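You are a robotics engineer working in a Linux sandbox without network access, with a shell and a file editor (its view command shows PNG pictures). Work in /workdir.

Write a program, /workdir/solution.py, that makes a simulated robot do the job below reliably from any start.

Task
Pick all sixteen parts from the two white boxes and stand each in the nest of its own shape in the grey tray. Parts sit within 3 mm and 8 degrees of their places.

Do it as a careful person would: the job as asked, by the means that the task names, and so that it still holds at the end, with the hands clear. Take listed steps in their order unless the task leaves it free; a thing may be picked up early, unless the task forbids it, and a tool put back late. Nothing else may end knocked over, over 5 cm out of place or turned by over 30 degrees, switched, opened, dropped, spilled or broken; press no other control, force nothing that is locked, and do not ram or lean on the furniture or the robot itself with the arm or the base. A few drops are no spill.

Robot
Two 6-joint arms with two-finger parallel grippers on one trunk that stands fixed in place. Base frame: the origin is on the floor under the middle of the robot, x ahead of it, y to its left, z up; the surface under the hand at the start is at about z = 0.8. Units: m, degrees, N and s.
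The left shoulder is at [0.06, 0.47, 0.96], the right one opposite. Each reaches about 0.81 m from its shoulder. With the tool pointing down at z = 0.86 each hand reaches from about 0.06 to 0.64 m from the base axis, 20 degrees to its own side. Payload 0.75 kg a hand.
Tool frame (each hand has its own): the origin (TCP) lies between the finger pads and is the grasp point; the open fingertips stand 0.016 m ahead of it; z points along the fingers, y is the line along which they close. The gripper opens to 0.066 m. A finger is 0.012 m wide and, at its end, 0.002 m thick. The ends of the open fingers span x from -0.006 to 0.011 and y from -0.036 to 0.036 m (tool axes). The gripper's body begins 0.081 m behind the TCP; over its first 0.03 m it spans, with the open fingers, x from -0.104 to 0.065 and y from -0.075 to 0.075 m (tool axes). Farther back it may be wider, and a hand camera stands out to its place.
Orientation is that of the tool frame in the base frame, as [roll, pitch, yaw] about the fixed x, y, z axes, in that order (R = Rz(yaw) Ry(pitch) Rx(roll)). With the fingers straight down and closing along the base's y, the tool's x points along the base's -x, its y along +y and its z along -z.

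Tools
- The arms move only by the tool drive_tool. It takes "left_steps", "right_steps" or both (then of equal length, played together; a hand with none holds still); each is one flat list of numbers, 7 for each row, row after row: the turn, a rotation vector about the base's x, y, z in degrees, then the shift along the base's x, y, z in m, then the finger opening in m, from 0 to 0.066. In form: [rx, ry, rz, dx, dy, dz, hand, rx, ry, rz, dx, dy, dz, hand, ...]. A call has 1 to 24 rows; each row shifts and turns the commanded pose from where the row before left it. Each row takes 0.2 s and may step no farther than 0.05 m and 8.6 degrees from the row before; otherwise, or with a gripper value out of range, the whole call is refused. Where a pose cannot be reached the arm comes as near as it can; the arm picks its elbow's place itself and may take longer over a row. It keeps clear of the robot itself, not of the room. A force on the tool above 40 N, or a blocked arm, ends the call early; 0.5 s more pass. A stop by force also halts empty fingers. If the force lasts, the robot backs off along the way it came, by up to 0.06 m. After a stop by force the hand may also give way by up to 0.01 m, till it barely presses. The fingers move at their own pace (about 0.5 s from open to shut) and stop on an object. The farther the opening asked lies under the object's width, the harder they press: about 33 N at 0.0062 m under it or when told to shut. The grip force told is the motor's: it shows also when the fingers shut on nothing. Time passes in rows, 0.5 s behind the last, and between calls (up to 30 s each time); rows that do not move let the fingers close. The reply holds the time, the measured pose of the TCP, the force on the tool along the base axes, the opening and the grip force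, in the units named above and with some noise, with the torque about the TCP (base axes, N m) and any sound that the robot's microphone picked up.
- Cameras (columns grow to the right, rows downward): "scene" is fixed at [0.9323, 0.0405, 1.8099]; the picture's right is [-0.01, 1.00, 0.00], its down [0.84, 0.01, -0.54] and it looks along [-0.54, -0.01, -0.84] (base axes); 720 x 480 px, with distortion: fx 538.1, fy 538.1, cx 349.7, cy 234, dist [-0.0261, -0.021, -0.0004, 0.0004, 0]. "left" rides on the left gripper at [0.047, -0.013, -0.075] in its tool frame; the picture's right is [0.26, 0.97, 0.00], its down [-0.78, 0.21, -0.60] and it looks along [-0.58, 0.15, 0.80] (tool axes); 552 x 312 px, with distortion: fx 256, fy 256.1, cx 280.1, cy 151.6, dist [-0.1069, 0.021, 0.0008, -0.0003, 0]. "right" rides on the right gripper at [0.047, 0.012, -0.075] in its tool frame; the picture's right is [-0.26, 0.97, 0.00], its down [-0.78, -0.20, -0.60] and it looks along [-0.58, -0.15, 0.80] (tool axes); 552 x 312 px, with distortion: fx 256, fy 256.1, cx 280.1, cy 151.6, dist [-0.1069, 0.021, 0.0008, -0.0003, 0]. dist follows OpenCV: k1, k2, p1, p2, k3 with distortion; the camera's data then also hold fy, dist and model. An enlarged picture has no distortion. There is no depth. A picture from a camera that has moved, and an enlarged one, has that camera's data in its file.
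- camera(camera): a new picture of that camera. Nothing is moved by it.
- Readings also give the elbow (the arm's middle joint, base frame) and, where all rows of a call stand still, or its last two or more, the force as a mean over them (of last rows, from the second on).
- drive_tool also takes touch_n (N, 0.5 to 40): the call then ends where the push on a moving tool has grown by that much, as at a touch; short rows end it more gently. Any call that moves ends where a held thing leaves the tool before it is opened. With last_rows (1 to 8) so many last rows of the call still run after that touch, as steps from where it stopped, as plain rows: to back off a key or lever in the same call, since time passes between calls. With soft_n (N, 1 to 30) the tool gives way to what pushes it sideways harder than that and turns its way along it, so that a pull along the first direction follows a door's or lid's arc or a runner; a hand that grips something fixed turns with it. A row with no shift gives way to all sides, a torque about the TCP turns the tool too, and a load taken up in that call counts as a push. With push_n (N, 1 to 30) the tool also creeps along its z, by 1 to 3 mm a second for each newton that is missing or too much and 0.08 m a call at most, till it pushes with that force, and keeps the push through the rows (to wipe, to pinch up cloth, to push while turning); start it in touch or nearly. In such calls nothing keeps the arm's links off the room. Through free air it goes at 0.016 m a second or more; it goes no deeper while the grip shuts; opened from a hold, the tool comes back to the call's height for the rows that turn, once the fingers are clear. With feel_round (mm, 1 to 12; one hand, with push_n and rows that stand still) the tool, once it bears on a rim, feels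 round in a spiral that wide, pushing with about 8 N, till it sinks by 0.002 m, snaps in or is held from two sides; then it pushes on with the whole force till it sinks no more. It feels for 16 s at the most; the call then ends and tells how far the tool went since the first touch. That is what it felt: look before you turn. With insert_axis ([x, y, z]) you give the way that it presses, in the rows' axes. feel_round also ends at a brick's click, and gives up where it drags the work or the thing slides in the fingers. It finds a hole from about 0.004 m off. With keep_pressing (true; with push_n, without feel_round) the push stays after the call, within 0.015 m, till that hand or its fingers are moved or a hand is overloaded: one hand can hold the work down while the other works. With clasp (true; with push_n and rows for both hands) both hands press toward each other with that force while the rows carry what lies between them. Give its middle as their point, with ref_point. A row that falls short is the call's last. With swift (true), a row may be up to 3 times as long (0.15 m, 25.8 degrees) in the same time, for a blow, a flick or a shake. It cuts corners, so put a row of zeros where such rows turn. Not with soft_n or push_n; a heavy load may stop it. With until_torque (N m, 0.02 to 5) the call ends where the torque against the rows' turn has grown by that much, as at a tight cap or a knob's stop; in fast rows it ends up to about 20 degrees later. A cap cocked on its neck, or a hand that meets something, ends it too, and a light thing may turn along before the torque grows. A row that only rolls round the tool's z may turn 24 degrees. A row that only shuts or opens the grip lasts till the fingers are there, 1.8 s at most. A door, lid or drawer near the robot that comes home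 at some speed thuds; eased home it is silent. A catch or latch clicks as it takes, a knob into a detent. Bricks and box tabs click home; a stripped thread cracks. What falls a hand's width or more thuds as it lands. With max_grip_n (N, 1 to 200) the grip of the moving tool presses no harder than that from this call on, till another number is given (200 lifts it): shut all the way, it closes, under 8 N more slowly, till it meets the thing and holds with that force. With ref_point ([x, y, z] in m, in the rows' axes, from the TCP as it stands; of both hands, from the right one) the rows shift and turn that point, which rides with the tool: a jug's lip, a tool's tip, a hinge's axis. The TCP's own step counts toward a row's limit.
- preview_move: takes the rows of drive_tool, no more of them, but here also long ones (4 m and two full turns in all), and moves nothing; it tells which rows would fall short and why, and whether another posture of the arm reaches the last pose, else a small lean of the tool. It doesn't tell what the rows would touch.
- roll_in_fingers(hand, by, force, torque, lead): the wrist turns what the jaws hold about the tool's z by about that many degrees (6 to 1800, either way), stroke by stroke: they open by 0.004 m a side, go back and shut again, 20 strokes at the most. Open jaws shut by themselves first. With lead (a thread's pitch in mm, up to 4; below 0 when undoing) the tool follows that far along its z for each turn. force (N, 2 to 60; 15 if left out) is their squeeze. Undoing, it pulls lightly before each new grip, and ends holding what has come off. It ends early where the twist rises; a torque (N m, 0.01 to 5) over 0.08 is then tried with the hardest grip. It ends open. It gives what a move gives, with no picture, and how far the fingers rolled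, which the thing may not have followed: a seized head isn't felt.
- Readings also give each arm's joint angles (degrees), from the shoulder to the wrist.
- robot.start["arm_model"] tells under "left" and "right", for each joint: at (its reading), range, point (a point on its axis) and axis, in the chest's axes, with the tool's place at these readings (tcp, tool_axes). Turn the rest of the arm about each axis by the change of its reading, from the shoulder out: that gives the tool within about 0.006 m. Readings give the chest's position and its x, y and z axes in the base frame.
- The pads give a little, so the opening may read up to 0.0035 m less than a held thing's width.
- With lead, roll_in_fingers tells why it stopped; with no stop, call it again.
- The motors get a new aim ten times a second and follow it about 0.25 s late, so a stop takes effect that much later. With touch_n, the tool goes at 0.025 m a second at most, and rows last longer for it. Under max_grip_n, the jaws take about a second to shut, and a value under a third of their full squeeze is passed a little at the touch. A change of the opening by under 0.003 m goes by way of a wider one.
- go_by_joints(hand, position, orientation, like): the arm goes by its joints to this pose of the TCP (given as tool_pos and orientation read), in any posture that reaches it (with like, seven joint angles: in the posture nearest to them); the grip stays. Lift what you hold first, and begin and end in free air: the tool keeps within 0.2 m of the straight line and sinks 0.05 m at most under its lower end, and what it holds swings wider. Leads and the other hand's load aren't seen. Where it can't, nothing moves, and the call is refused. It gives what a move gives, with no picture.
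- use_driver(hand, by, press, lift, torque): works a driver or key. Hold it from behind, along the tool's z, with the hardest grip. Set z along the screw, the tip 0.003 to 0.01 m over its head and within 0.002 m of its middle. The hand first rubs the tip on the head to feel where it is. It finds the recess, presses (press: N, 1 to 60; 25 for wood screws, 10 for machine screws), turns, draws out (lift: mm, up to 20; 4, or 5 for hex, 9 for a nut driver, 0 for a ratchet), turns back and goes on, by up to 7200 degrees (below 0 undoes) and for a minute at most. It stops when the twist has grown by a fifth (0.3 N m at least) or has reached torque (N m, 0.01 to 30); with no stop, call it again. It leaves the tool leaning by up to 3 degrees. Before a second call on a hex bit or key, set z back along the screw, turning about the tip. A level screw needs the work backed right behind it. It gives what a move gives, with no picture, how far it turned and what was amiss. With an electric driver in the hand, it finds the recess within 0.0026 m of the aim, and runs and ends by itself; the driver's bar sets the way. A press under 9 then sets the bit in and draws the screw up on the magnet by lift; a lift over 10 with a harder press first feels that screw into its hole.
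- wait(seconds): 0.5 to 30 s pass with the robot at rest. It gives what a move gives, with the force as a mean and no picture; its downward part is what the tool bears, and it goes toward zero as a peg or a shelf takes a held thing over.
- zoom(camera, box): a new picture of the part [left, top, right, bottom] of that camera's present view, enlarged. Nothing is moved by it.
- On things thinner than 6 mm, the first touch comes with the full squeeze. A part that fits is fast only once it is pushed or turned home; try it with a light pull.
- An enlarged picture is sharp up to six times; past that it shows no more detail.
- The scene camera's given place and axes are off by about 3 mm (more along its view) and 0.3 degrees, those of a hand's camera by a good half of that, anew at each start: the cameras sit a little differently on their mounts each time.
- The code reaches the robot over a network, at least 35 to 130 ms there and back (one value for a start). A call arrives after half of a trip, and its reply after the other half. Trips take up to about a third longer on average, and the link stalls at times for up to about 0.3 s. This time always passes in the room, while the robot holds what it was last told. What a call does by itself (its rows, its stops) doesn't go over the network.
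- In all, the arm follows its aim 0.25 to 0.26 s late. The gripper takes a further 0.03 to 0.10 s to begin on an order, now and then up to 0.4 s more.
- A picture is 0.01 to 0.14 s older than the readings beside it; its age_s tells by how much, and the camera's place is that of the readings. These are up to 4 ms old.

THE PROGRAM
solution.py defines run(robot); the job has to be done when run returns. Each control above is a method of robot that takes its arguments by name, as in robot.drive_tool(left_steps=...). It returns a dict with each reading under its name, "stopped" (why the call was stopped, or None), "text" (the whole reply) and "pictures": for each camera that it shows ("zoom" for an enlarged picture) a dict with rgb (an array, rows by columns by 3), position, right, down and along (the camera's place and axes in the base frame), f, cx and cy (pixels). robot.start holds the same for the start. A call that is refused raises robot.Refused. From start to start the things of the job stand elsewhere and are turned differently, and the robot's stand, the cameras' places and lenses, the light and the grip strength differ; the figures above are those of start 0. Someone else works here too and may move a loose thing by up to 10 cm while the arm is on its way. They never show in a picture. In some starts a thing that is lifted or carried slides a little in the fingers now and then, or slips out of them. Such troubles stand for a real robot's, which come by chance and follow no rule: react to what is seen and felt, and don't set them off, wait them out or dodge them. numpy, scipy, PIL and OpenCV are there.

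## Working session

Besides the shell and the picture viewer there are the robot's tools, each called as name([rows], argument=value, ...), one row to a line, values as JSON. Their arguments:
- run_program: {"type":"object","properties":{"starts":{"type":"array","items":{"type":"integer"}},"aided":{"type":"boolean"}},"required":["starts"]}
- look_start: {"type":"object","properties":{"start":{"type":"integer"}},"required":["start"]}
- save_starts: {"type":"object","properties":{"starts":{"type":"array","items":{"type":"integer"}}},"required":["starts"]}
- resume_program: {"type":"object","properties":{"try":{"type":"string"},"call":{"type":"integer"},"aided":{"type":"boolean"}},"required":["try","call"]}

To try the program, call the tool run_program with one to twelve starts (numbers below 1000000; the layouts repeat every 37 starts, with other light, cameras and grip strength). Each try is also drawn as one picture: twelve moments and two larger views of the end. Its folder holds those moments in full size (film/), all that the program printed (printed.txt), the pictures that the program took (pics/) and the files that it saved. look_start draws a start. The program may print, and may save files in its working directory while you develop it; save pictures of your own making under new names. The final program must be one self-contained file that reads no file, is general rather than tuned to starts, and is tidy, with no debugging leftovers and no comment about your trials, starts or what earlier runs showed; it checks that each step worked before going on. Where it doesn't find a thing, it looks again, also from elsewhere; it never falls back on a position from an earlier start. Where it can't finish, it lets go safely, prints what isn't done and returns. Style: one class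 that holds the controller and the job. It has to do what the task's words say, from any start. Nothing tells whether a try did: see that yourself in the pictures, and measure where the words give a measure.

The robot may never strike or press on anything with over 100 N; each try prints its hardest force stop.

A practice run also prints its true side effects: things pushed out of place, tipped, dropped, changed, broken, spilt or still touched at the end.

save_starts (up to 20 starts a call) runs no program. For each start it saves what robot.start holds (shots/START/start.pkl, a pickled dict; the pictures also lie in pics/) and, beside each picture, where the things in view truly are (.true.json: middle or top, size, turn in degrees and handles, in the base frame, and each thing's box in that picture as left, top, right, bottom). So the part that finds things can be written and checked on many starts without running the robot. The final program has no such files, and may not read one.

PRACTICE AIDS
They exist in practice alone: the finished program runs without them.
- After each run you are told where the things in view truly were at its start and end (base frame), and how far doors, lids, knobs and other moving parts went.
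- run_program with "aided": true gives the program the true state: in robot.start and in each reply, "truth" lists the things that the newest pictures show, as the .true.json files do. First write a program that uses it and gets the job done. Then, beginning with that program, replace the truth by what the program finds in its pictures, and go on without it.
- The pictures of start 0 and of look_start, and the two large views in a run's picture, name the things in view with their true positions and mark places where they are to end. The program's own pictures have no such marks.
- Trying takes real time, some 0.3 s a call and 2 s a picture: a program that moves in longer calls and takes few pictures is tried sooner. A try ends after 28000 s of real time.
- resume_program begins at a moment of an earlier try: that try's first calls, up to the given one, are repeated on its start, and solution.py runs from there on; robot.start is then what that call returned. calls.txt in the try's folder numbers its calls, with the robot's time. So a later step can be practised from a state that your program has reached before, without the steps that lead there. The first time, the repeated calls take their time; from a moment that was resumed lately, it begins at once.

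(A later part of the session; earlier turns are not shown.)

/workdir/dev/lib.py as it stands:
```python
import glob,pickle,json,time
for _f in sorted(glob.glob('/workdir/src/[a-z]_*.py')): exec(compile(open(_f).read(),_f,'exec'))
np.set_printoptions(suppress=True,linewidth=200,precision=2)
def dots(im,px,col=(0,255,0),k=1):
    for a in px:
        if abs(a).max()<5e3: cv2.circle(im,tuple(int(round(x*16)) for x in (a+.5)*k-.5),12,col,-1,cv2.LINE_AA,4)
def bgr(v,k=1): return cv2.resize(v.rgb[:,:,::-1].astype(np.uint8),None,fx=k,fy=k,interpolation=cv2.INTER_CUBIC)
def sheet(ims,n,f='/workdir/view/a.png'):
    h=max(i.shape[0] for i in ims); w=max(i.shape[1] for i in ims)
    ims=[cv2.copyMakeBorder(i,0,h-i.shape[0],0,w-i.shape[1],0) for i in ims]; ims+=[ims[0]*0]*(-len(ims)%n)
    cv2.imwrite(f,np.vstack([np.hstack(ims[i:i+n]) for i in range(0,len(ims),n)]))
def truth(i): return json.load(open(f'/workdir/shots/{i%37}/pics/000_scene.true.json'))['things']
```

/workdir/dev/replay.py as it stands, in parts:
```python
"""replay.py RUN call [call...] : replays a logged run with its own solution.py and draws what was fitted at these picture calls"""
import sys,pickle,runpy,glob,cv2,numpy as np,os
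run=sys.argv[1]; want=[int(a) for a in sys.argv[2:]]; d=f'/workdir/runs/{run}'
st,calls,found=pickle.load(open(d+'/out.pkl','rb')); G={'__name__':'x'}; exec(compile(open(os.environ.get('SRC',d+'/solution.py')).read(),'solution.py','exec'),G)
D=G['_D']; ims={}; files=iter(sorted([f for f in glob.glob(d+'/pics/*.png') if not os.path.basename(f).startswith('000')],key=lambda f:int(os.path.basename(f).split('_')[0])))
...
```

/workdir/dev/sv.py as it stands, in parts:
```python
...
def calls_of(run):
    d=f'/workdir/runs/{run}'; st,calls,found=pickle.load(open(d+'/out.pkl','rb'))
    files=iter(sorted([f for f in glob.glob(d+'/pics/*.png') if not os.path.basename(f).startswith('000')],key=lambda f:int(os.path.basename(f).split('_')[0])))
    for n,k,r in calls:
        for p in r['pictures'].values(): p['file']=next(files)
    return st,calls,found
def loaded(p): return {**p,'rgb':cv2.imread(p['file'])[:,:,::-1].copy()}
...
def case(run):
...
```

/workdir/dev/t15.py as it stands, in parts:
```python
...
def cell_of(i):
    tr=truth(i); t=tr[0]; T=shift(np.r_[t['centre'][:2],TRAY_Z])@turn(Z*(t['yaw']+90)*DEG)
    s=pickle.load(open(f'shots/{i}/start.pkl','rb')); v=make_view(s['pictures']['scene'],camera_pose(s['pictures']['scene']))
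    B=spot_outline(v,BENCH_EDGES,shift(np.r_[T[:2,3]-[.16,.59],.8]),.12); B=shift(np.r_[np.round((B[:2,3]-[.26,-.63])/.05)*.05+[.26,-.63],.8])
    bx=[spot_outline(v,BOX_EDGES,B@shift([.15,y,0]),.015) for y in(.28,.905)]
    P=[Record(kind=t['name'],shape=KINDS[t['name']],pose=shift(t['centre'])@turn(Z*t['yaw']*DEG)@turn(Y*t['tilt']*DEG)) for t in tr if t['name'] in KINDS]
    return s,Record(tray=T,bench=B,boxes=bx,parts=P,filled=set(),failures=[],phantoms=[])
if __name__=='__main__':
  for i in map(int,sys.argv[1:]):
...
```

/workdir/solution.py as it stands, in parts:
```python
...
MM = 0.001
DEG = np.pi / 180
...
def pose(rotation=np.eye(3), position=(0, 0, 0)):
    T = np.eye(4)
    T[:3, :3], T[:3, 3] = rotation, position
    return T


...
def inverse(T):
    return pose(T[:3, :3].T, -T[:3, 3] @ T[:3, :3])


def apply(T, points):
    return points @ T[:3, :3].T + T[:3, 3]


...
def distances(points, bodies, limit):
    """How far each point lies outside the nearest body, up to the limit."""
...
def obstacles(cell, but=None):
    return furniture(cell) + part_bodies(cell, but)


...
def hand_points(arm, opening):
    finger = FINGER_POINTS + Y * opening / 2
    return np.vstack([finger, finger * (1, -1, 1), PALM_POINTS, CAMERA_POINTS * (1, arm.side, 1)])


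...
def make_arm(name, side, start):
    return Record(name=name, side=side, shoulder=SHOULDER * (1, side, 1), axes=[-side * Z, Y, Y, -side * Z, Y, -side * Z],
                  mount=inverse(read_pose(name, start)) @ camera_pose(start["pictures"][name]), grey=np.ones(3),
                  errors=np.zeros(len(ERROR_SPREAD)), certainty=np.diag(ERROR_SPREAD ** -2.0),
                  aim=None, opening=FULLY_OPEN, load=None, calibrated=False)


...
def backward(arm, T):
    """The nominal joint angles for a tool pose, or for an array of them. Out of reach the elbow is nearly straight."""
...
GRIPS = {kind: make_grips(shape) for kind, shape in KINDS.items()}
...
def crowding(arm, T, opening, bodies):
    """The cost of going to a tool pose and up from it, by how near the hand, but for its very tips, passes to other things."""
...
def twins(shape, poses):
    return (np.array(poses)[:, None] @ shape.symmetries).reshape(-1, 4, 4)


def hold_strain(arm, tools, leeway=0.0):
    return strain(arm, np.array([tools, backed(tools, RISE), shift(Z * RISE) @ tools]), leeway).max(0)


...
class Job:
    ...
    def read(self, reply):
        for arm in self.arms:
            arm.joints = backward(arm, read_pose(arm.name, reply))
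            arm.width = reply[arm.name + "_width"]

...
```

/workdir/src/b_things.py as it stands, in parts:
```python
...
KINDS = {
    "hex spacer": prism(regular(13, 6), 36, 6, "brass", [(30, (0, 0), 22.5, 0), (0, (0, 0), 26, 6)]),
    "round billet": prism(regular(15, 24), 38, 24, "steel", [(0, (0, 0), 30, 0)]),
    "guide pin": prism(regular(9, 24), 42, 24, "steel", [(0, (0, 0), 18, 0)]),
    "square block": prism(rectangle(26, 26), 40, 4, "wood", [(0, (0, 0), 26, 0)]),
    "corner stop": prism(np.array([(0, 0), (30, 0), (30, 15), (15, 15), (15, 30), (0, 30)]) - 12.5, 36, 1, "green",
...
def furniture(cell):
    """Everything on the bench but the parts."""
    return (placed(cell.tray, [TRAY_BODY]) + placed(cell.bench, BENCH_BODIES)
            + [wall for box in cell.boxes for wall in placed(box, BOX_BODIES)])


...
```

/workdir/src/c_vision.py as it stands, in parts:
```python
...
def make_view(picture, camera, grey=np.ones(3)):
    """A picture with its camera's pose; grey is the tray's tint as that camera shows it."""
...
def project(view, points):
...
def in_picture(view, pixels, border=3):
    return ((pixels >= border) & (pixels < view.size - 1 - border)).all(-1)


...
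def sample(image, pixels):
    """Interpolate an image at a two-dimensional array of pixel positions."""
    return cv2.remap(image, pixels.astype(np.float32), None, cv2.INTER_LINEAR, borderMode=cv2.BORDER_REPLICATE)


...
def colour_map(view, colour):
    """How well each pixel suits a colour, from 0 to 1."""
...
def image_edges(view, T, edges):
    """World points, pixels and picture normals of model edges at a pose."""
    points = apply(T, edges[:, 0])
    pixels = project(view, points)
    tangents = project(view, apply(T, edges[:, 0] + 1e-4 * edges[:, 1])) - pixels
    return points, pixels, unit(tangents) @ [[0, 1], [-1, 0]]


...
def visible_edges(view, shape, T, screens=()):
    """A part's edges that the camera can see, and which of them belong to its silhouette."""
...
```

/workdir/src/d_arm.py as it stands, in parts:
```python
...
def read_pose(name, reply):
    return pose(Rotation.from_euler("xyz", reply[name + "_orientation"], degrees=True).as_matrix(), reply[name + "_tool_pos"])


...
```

View /workdir/view/b.png

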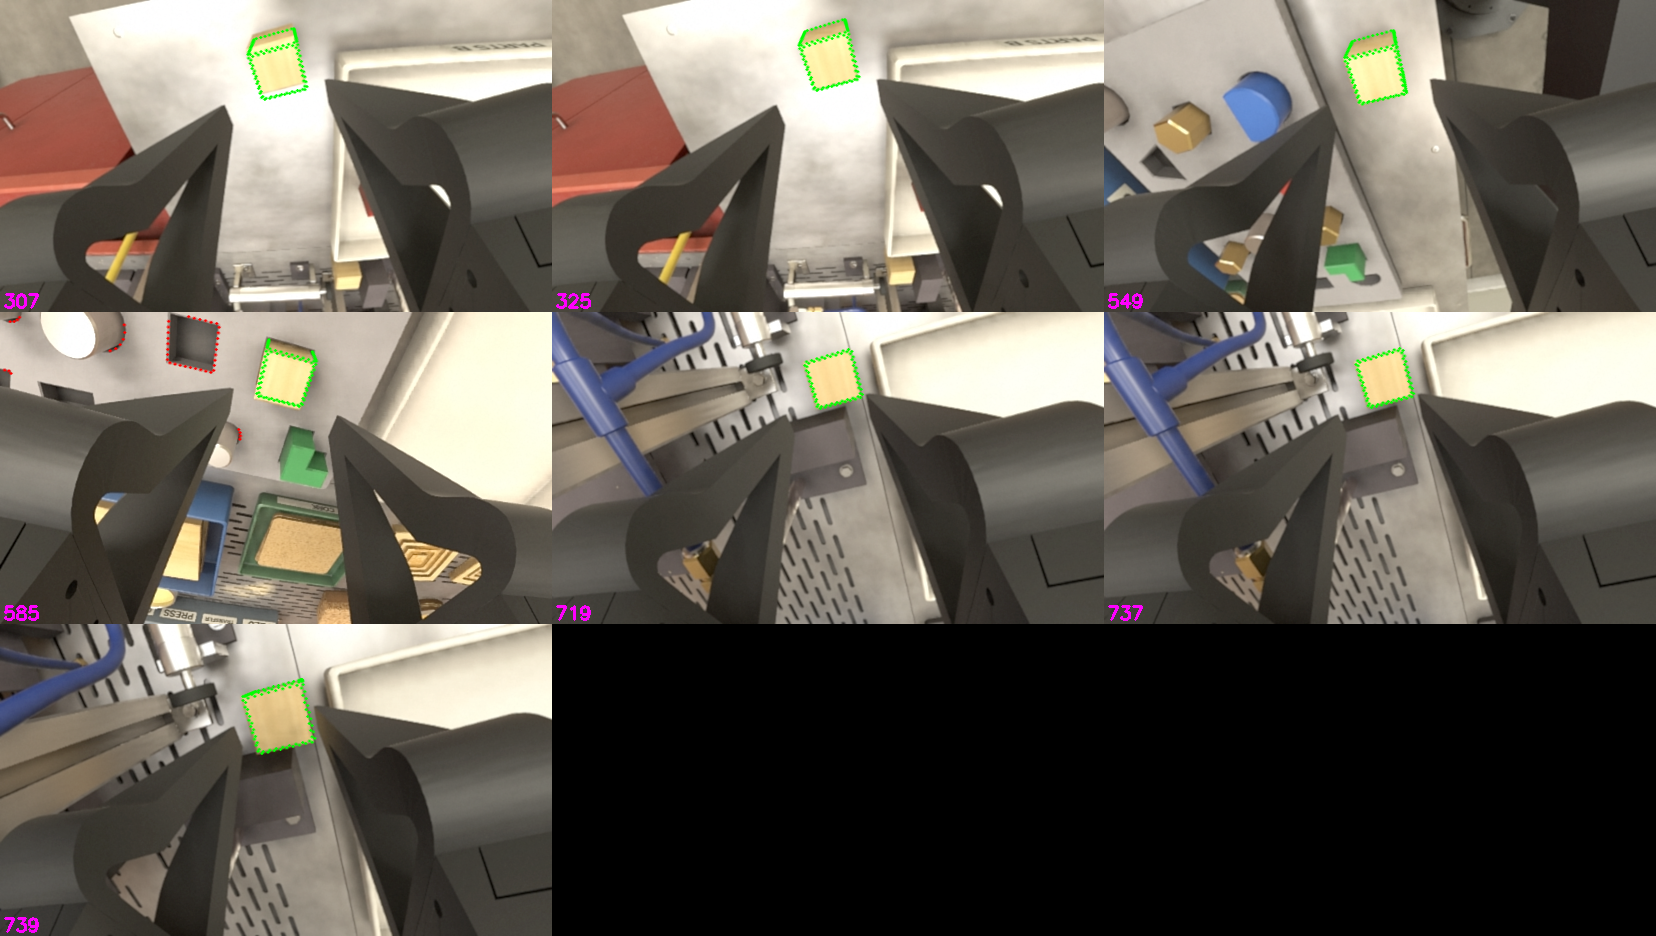

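```bash
cd /workdir && cat > dev/dump.py <<'E'
"""dump.py RUN... : replays runs and stores each hand-view match (dev/data/RUN.pkl) and the cell at each move"""
import sys,pickle,glob,cv2,numpy as np,os,inspect,copy,io,contextlib
os.makedirs('/workdir/dev/data',exist_ok=True)
for run in sys.argv[1:]:
    d=f'/workdir/runs/{run}'; st,calls,found=pickle.load(open(d+'/out.pkl','rb')); G={'__name__':'x'}; exec(compile(open(d+'/solution.py').read(),'solution.py','exec'),G)
    D=G['_D']; out=[]; files=iter(sorted([f for f in glob.glob(d+'/pics/*.png') if not os.path.basename(f).startswith('000')],key=lambda f:int(os.path.basename(f).split('_')[0])))
    class R:
        start=st; Refused=KeyError; i=0; file=None
        def __getattr__(s,name):
            def f(**kw):
                if s.i>=len(calls): raise SystemExit
                n,k,r=calls[s.i]; s.i+=1; assert n==name,(s.i,n,name); r=dict(r); P={}
                for c,p in r['pictures'].items(): R.file=next(files); P[c]={**p,'rgb':cv2.imread(R.file)[:,:,::-1].copy()}
                r['pictures']=P; return r
            return f
    def hook(kind,r,a,k):
        if kind!='match' or a[0].rgb.shape[1]!=552 or 'zoom' in R.file: return
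        who=sys._getframe(3).f_code.co_name
        out.append(dict(run=run,call=len(D.calls),who=who,file=R.file,view={x:y for x,y in vars(a[0]).items() if x in('camera','f','centre','dist','grey')},kind=[n for n,s in G['KINDS'].items() if s is a[1]][0],args=a[2:],kw=k,pose=r.pose,score=r.score))
    D.hook=hook; D.cache=found; D.log=open('/dev/null','w')
    try:
        with contextlib.redirect_stdout(io.StringIO()): G['run'](R())
    except Exception as e: print(run,repr(e)[:80])
    pickle.dump(out,open(f'/workdir/dev/data/{run}.pkl','wb')); print(run,len(out),flush=True)
E
(python3 dev/dump.py 013_start{0,2,3,7,8,9} 014_start{35,11,12} > /tmp/d.txt 2>&1 &); python3 dev/t15.py 11 12 21; cat > dev/t23.py <<'E'
# the best grips of one part, with what crowds them
from t15 import *
i,kind,x,y=int(sys.argv[1]),sys.argv[2],float(sys.argv[3]),float(sys.argv[4])
s,cell=cell_of(i); arm=make_arm('right',-1,s); p=min([p for p in cell.parts if p.kind.startswith(kind)],key=lambda p:np.linalg.norm(p.pose[:2,3]-[x,y])); p.pose[:2,3]=x,y; cell.parts=[p]
B=obstacles(cell,p); print('bench',apply(inverse(cell.bench),p.pose[:3,3])/MM); out=[]
for g in GRIPS[p.kind]:
    for P in twins(p.shape,[p.pose]):
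        T=P@g.pose
        if T[2,2]>-.3: continue
        c=crowding(arm,T,g.width+6*MM,B); h=np.minimum(hand_points(arm,g.width+6*MM),(1,1,12*MM)); d=np.array([distances(apply(T,h),[b],.02) for b in B]); j,k=np.unravel_index(d.argmin(),d.shape)
        out.append((c,f'crowd {c:.0f} strain {hold_strain(arm,T):.0f} g{g.cost:.0f} z{T[:3,2]} q{(backward(arm,T)/DEG).round()} body {j} d{d.min()/MM:.1f} at {(h[k]/MM).round()}'))
for c,t in sorted(out)[:int(sys.argv[5])]: print(t)
E
python3 dev/t23.py 12 squ .541 -.295 12
```

```text
11 r1 l2 r3 r4 r10 l11 l11 l[guid>9 0+10+9 45/45] r[hex >2 11+10+4 18/30] l[roun>8 6+9+23 45/45] LEFT hex spacer guide pin corner stop clamp wedge feed cam 12s
12 l0 l0 l0 l0 l0 l0 r3 r3 l7 l9 r[squa>None 0+0+0 0/0] l0 r[corn>None 0+0+0 0/0] l0 r[clam>None 0+0+0 0/0] l4 r[feed>None 2+8+9 45/45] l0 r[squa>None 7+45+2 15/15] l0  9s
21 r0 l2 r2 r9 l10 r13 l[clam>4 0+10+7 30/30] l[hex >None 0+1+1 15/15] r3 l[guid>9 0+9+9 45/45] l[roun>None 0+1+1 15/15] r9 l[guid>None 5+7+4 30/30] r2 r[corn>12 5+9+17 45/45] r[hex >13 0+8+31 45/45] r[feed>None 5+4+3 15/15] l[feed>15 7+10+14 45/45] LEFT clamp wedge 23s
bench [281. 185.  20.]
crowd 40 strain 1 g7 z[-0.   -0.26 -0.97] q[ 26.  44.  65. -14.  78. -60.] body 18 d0.8 at [ 19. -53. -88.]
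crowd 50 strain 1 g2 z[-0.   -0.26 -0.97] q[ 26.  44.  65. -14.  78. -60.] body 18 d-1.6 at [ 19. -53. -88.]
crowd 52 strain 6 g5 z[-0.01 -0.5  -0.87] q[ 30.  51.  56. -25.  90. 125.] body 18 d-0.6 at [-19.  53. -88.]
crowd 53 strain 6 g8 z[ 0.5  -0.01 -0.87] q[  25.   25.  104.  -30.   26. -129.] body 2 d-1.9 at [  8. -19.  12.]
crowd 53 strain 4 g5 z[ 0.5  -0.01 -0.87] q[ 25.  25. 103. -29.  27.  49.] body 2 d-1.9 at [-2. 19. 12.]
crowd 53 strain 11 g6 z[ 0.71 -0.01 -0.71] q[ 28.  24. 115. -91.  20. -67.] body 2 d-1.9 at [  8. -19.  12.]
crowd 53 strain 12 g5 z[ 0.71 -0.01 -0.71] q[ 28.  24. 114. -88.  20. 110.] body 2 d-1.9 at [-2. 19. 12.]
crowd 53 strain inf g5 z[ 0.87 -0.02 -0.5 ] q[  31.   28.  121. -129.   36.  152.] body 2 d-2.0 at [-2. 19. 12.]
crowd 56 strain 5 g8 z[-0.01 -0.5  -0.87] q[ 30.  52.  55. -25.  90. -55.] body 10 d-0.5 at [-20. -43. -75.]
crowd 57 strain 6 g0 z[-0.01 -0.5  -0.87] q[ 30.  51.  56. -25.  89. 125.] body 2 d-0.5 at [14. 16. -6.]
crowd 57 strain 5 g3 z[-0.01 -0.5  -0.87] q[ 30.  52.  55. -25.  90. -55.] body 2 d-1.2 at [-10. -16.  -6.]
crowd 57 strain 2 g5 z[-0.   -0.26 -0.97] q[ 25.  43.  66. -14.  78. 120.] body 12 d-2.4 at [-19.  76. -75.]
```

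```bash
cd /workdir && dev/L 014_start11 283 291 140; cat > dev/t24.py <<'E'
from sv import *
import sys
run='014_start11'; st,calls,_=calls_of(run); cell,views,tr=case(run); arm=make_arm('right',-1,st); B=furniture(cell)
print('part on bench',apply(inverse(cell.bench),np.array([.754,-.33,.82]))/MM)
ims=[]
for i,(n,k,r) in enumerate(calls):
    if r['stopped'] and len(ims)<9:
        T=read_pose('right',r); h=hand_points(arm,r['right_width']); d=np.array([distances(apply(T,h),[b],.05) for b in B]); j,m=np.unravel_index(d.argmin(),d.shape)
        print(i+1,apply(inverse(cell.bench),T[:3,3])/MM,T[:3,2],'F',r['right_ft_force'],r['right_wrist_torque'],'body',j,round(d.min()/MM),(h[m]/MM).round(),r['right_joint angles'])
for i in (284,286,307,308): 
    p=calls[i][2]['pictures']
    if p: ims.append(cv2.imread(p['right']['file']))
for i in range(294,306):
    p=calls[i][2]['pictures'].get('zoom')
    if p:
        v=make_view(loaded(p),views[0].camera)
        if in_picture(v,project(v,np.array([.754,-.33,.82])),60): ims.append(cv2.imread(p['file'])); break
sheet(ims,2)
E
cd dev; python3 t24.py
```

```text
[283 tray 225 0.90 [-0. 0.1 -0.1 0. ] 
[283 seated 8 round billet True 78 [ 0.8 -0.3 0.3]
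[283 MOVE right square block [ 753.8 -330.4] nest 7 w 26 cost 73.33 10.78 lean [45, 45] q5 [120, 85]
[285 travel [-0.4 -0.2 -1.1 -0.3 -0.3 -0.1]
[287 travel [ 0.9 -0.7 3. -0.1 -0.2 0.2]
[288 part 84 [ 1.8 2.9 0.4 -0. -0. 0.3]
[289 REPLY stopped in row 4 (right hand): the force on the tool passed its limit at 40 N (the readings are from after the stop); the command
[289 FAIL steer the right arm was stopped (stopped in row 4 (right hand): the force on the tool passed its limit at 40 N (the readings are f
[291 REPLY None ['stops so far: 1, the hardest at 40 N']
part on bench [341.75 350.02  20.  ]
289 [317.57 320.53  81.7 ] [ 0.53  0.49 -0.7 ] F [5.7, 0.4, -0.2] [0.0, 0.11, -0.02] body 18 0 [ -6.  76. -75.] [1.3, 52.4, 0.0, 52.1, 41.6, 46.0, 118.6]
310 [315.77 318.02  75.3 ] [ 0.51  0.49 -0.7 ] F [-2.4, -0.6, 4.4] [-0.38, -0.49, -0.62] body 18 -2 [  6.  76. -75.] [1.0, 52.9, 0.0, 52.1, 41.8, 46.6, 116.4]
331 [321.54 327.54  56.6 ] [ 0.63  0.59 -0.5 ] F [-4.3, -1.6, 1.5] [-0.15, -0.55, -0.82] body 10 1 [-19. -64. -75.] [0.1, 53.9, 0.0, 62.1, 73.2, 37.7, -97.9]
352 [314.78 317.92  75.  ] [ 0.51  0.49 -0.7 ] F [-3.4, -0.5, 5.7] [-0.57, -0.52, -0.78] body 18 -2 [  6.  76. -75.] [0.9, 52.8, 0.0, 52.4, 42.0, 46.5, 115.6]
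373 [320.94 327.54  54.5 ] [ 0.64  0.58 -0.5 ] F [4.0, 0.2, -0.6] [-0.01, 0.02, 0.05] body 10 2 [-19. -64. -75.] [0.1, 53.8, 0.0, 62.8, 74.6, 37.2, -99.1]
394 [317.26 321.23  79.3 ] [ 0.53  0.49 -0.69] F [-1.9, -0.3, 5.5] [-0.39, -0.32, -0.72] body 18 0 [  6.  76. -75.] [1.3, 52.5, 0.0, 52.5, 42.1, 45.6, 117.3]
414 [320.44 327.74  56.5 ] [ 0.63  0.59 -0.5 ] F [4.9, 0.0, -1.1] [-0.03, 0.02, 0.04] body 10 2 [-19. -64. -75.] [-0.1, 53.8, 0.0, 62.3, 73.7, 38.1, -98.8]
435 [315.48 317.82  74.7 ] [ 0.52  0.49 -0.7 ] F [-1.9, -0.6, 4.4] [-0.53, -0.44, -0.76] body 18 -2 [  6.  76. -75.] [1.0, 52.6, 0.0, 52.9, 42.3, 45.8, 115.0]
458 [326.05 325.56  55.5 ] [ 0.66  0.57 -0.5 ] F [-25.4, -1.5, 5.7] [-0.73, -2.06, -3.19] body 10 3 [-19. -64. -75.] [0.2, 54.1, 0.0, 62.0, 74.5, 35.9, -97.5]
```

View /workdir/view/a.png

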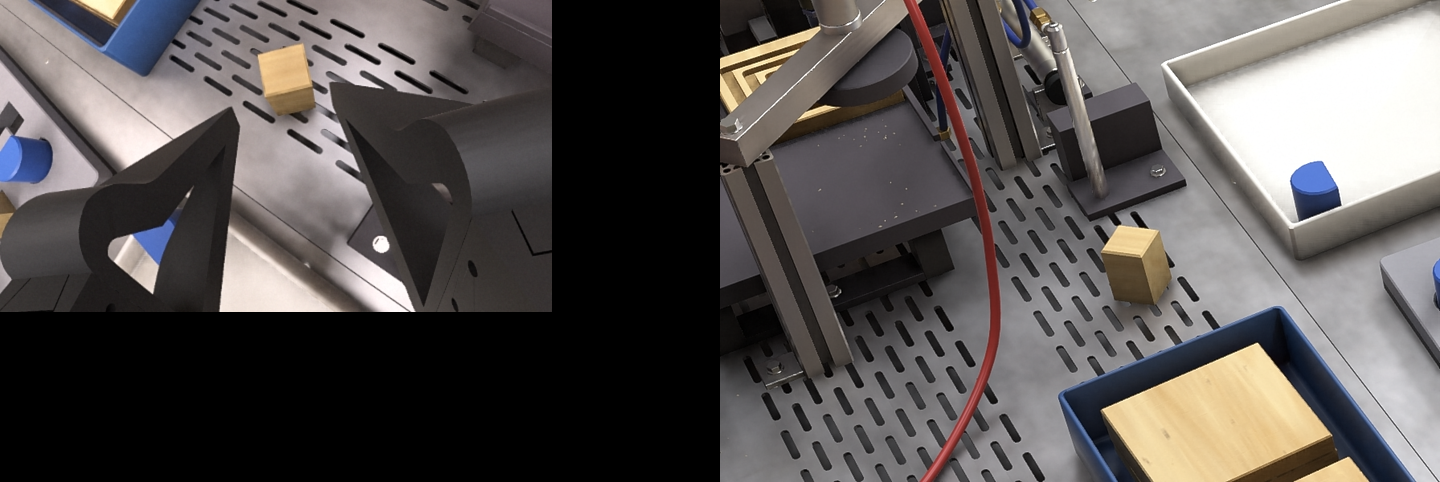

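```bash
cd /workdir/dev && cat /tmp/d.txt && cat > hv.py <<'E'
from lib import *
cv2.setNumThreads(1)
def data(pat='*'): return [d for f in sorted(glob.glob(f'/workdir/dev/data/{pat}.pkl')) for d in pickle.load(open(f,'rb'))]
def view_of(d):
    w=d['view']; return make_view(dict(rgb=cv2.imread(d['file'])[:,:,::-1],f=w['f'][0],fy=w['f'][1],cx=w['centre'][0],cy=w['centre'][1],dist=w['dist']),w['camera'],w['grey'])
def crop(d,v,T,text,n=140,draw=True):
    im=bgr(v); 
    if draw: dots(im,image_edges(v,T,visible_edges(v,KINDS[d['kind']],T,d['args'][3])[0])[1][::3])
    im=cv2.getRectSubPix(im,(n,n),tuple(map(float,project(v,T[:3,3])))); cv2.putText(im,text,(2,11),0,.38,(255,0,255),1); cv2.putText(im,f"{d['run'][1:3]}/{d['run'][9:]}:{d['call']}",(2,n-3),0,.38,(255,0,255),1); return im
E
cat > t25.py <<'E'
from hv import *
D=[d for d in data() if d['who']=='see_part']; D.sort(key=lambda d:d['score']); ims=[]
for d in D[:40]:
    v=view_of(d); T=d['pose']; px=project(v,apply(T,KINDS[d['kind']].skin*.6)); c=np.median(sample(v.rgb,px[None])[0],0); g=c/v.grey+6
    ims.append(crop(d,v,T,f"{d['kind'][:4]} {d['score']:.2f} c{sample(colour_map(v,KINDS[d['kind']].colour),px[None]).mean():.2f}"))
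    if d['kind'][0]=='s' and d['call'] in(307,325,549,719,737): print(d['call'],c,v.grey,np.log(g[[0,2]]/g[1]))
sheet(ims,10)
E
python3 t25.py
```

```text
013_start0 140
013_start2 RuntimeError('the left arm cannot reach far enough')
013_start2 122
013_start3 106
013_start7 148
013_start8 156
013_start9 143
014_start35 292
014_start11 154
014_start12 274
307 [255.   244.89 159.01] [1.06 1.01 0.93] [-0.01 -0.34]
549 [254.8  243.4  162.36] [1.06 1.01 0.93] [-0.01 -0.32]
325 [254.95 241.02 156.68] [1.06 1.01 0.93] [ 0.   -0.34]
719 [254.34 218.22 141.95] [1.06 1.01 0.93] [ 0.1  -0.34]
737 [253.97 214.78 139.3 ] [1.06 1.01 0.93] [ 0.11 -0.34]
```

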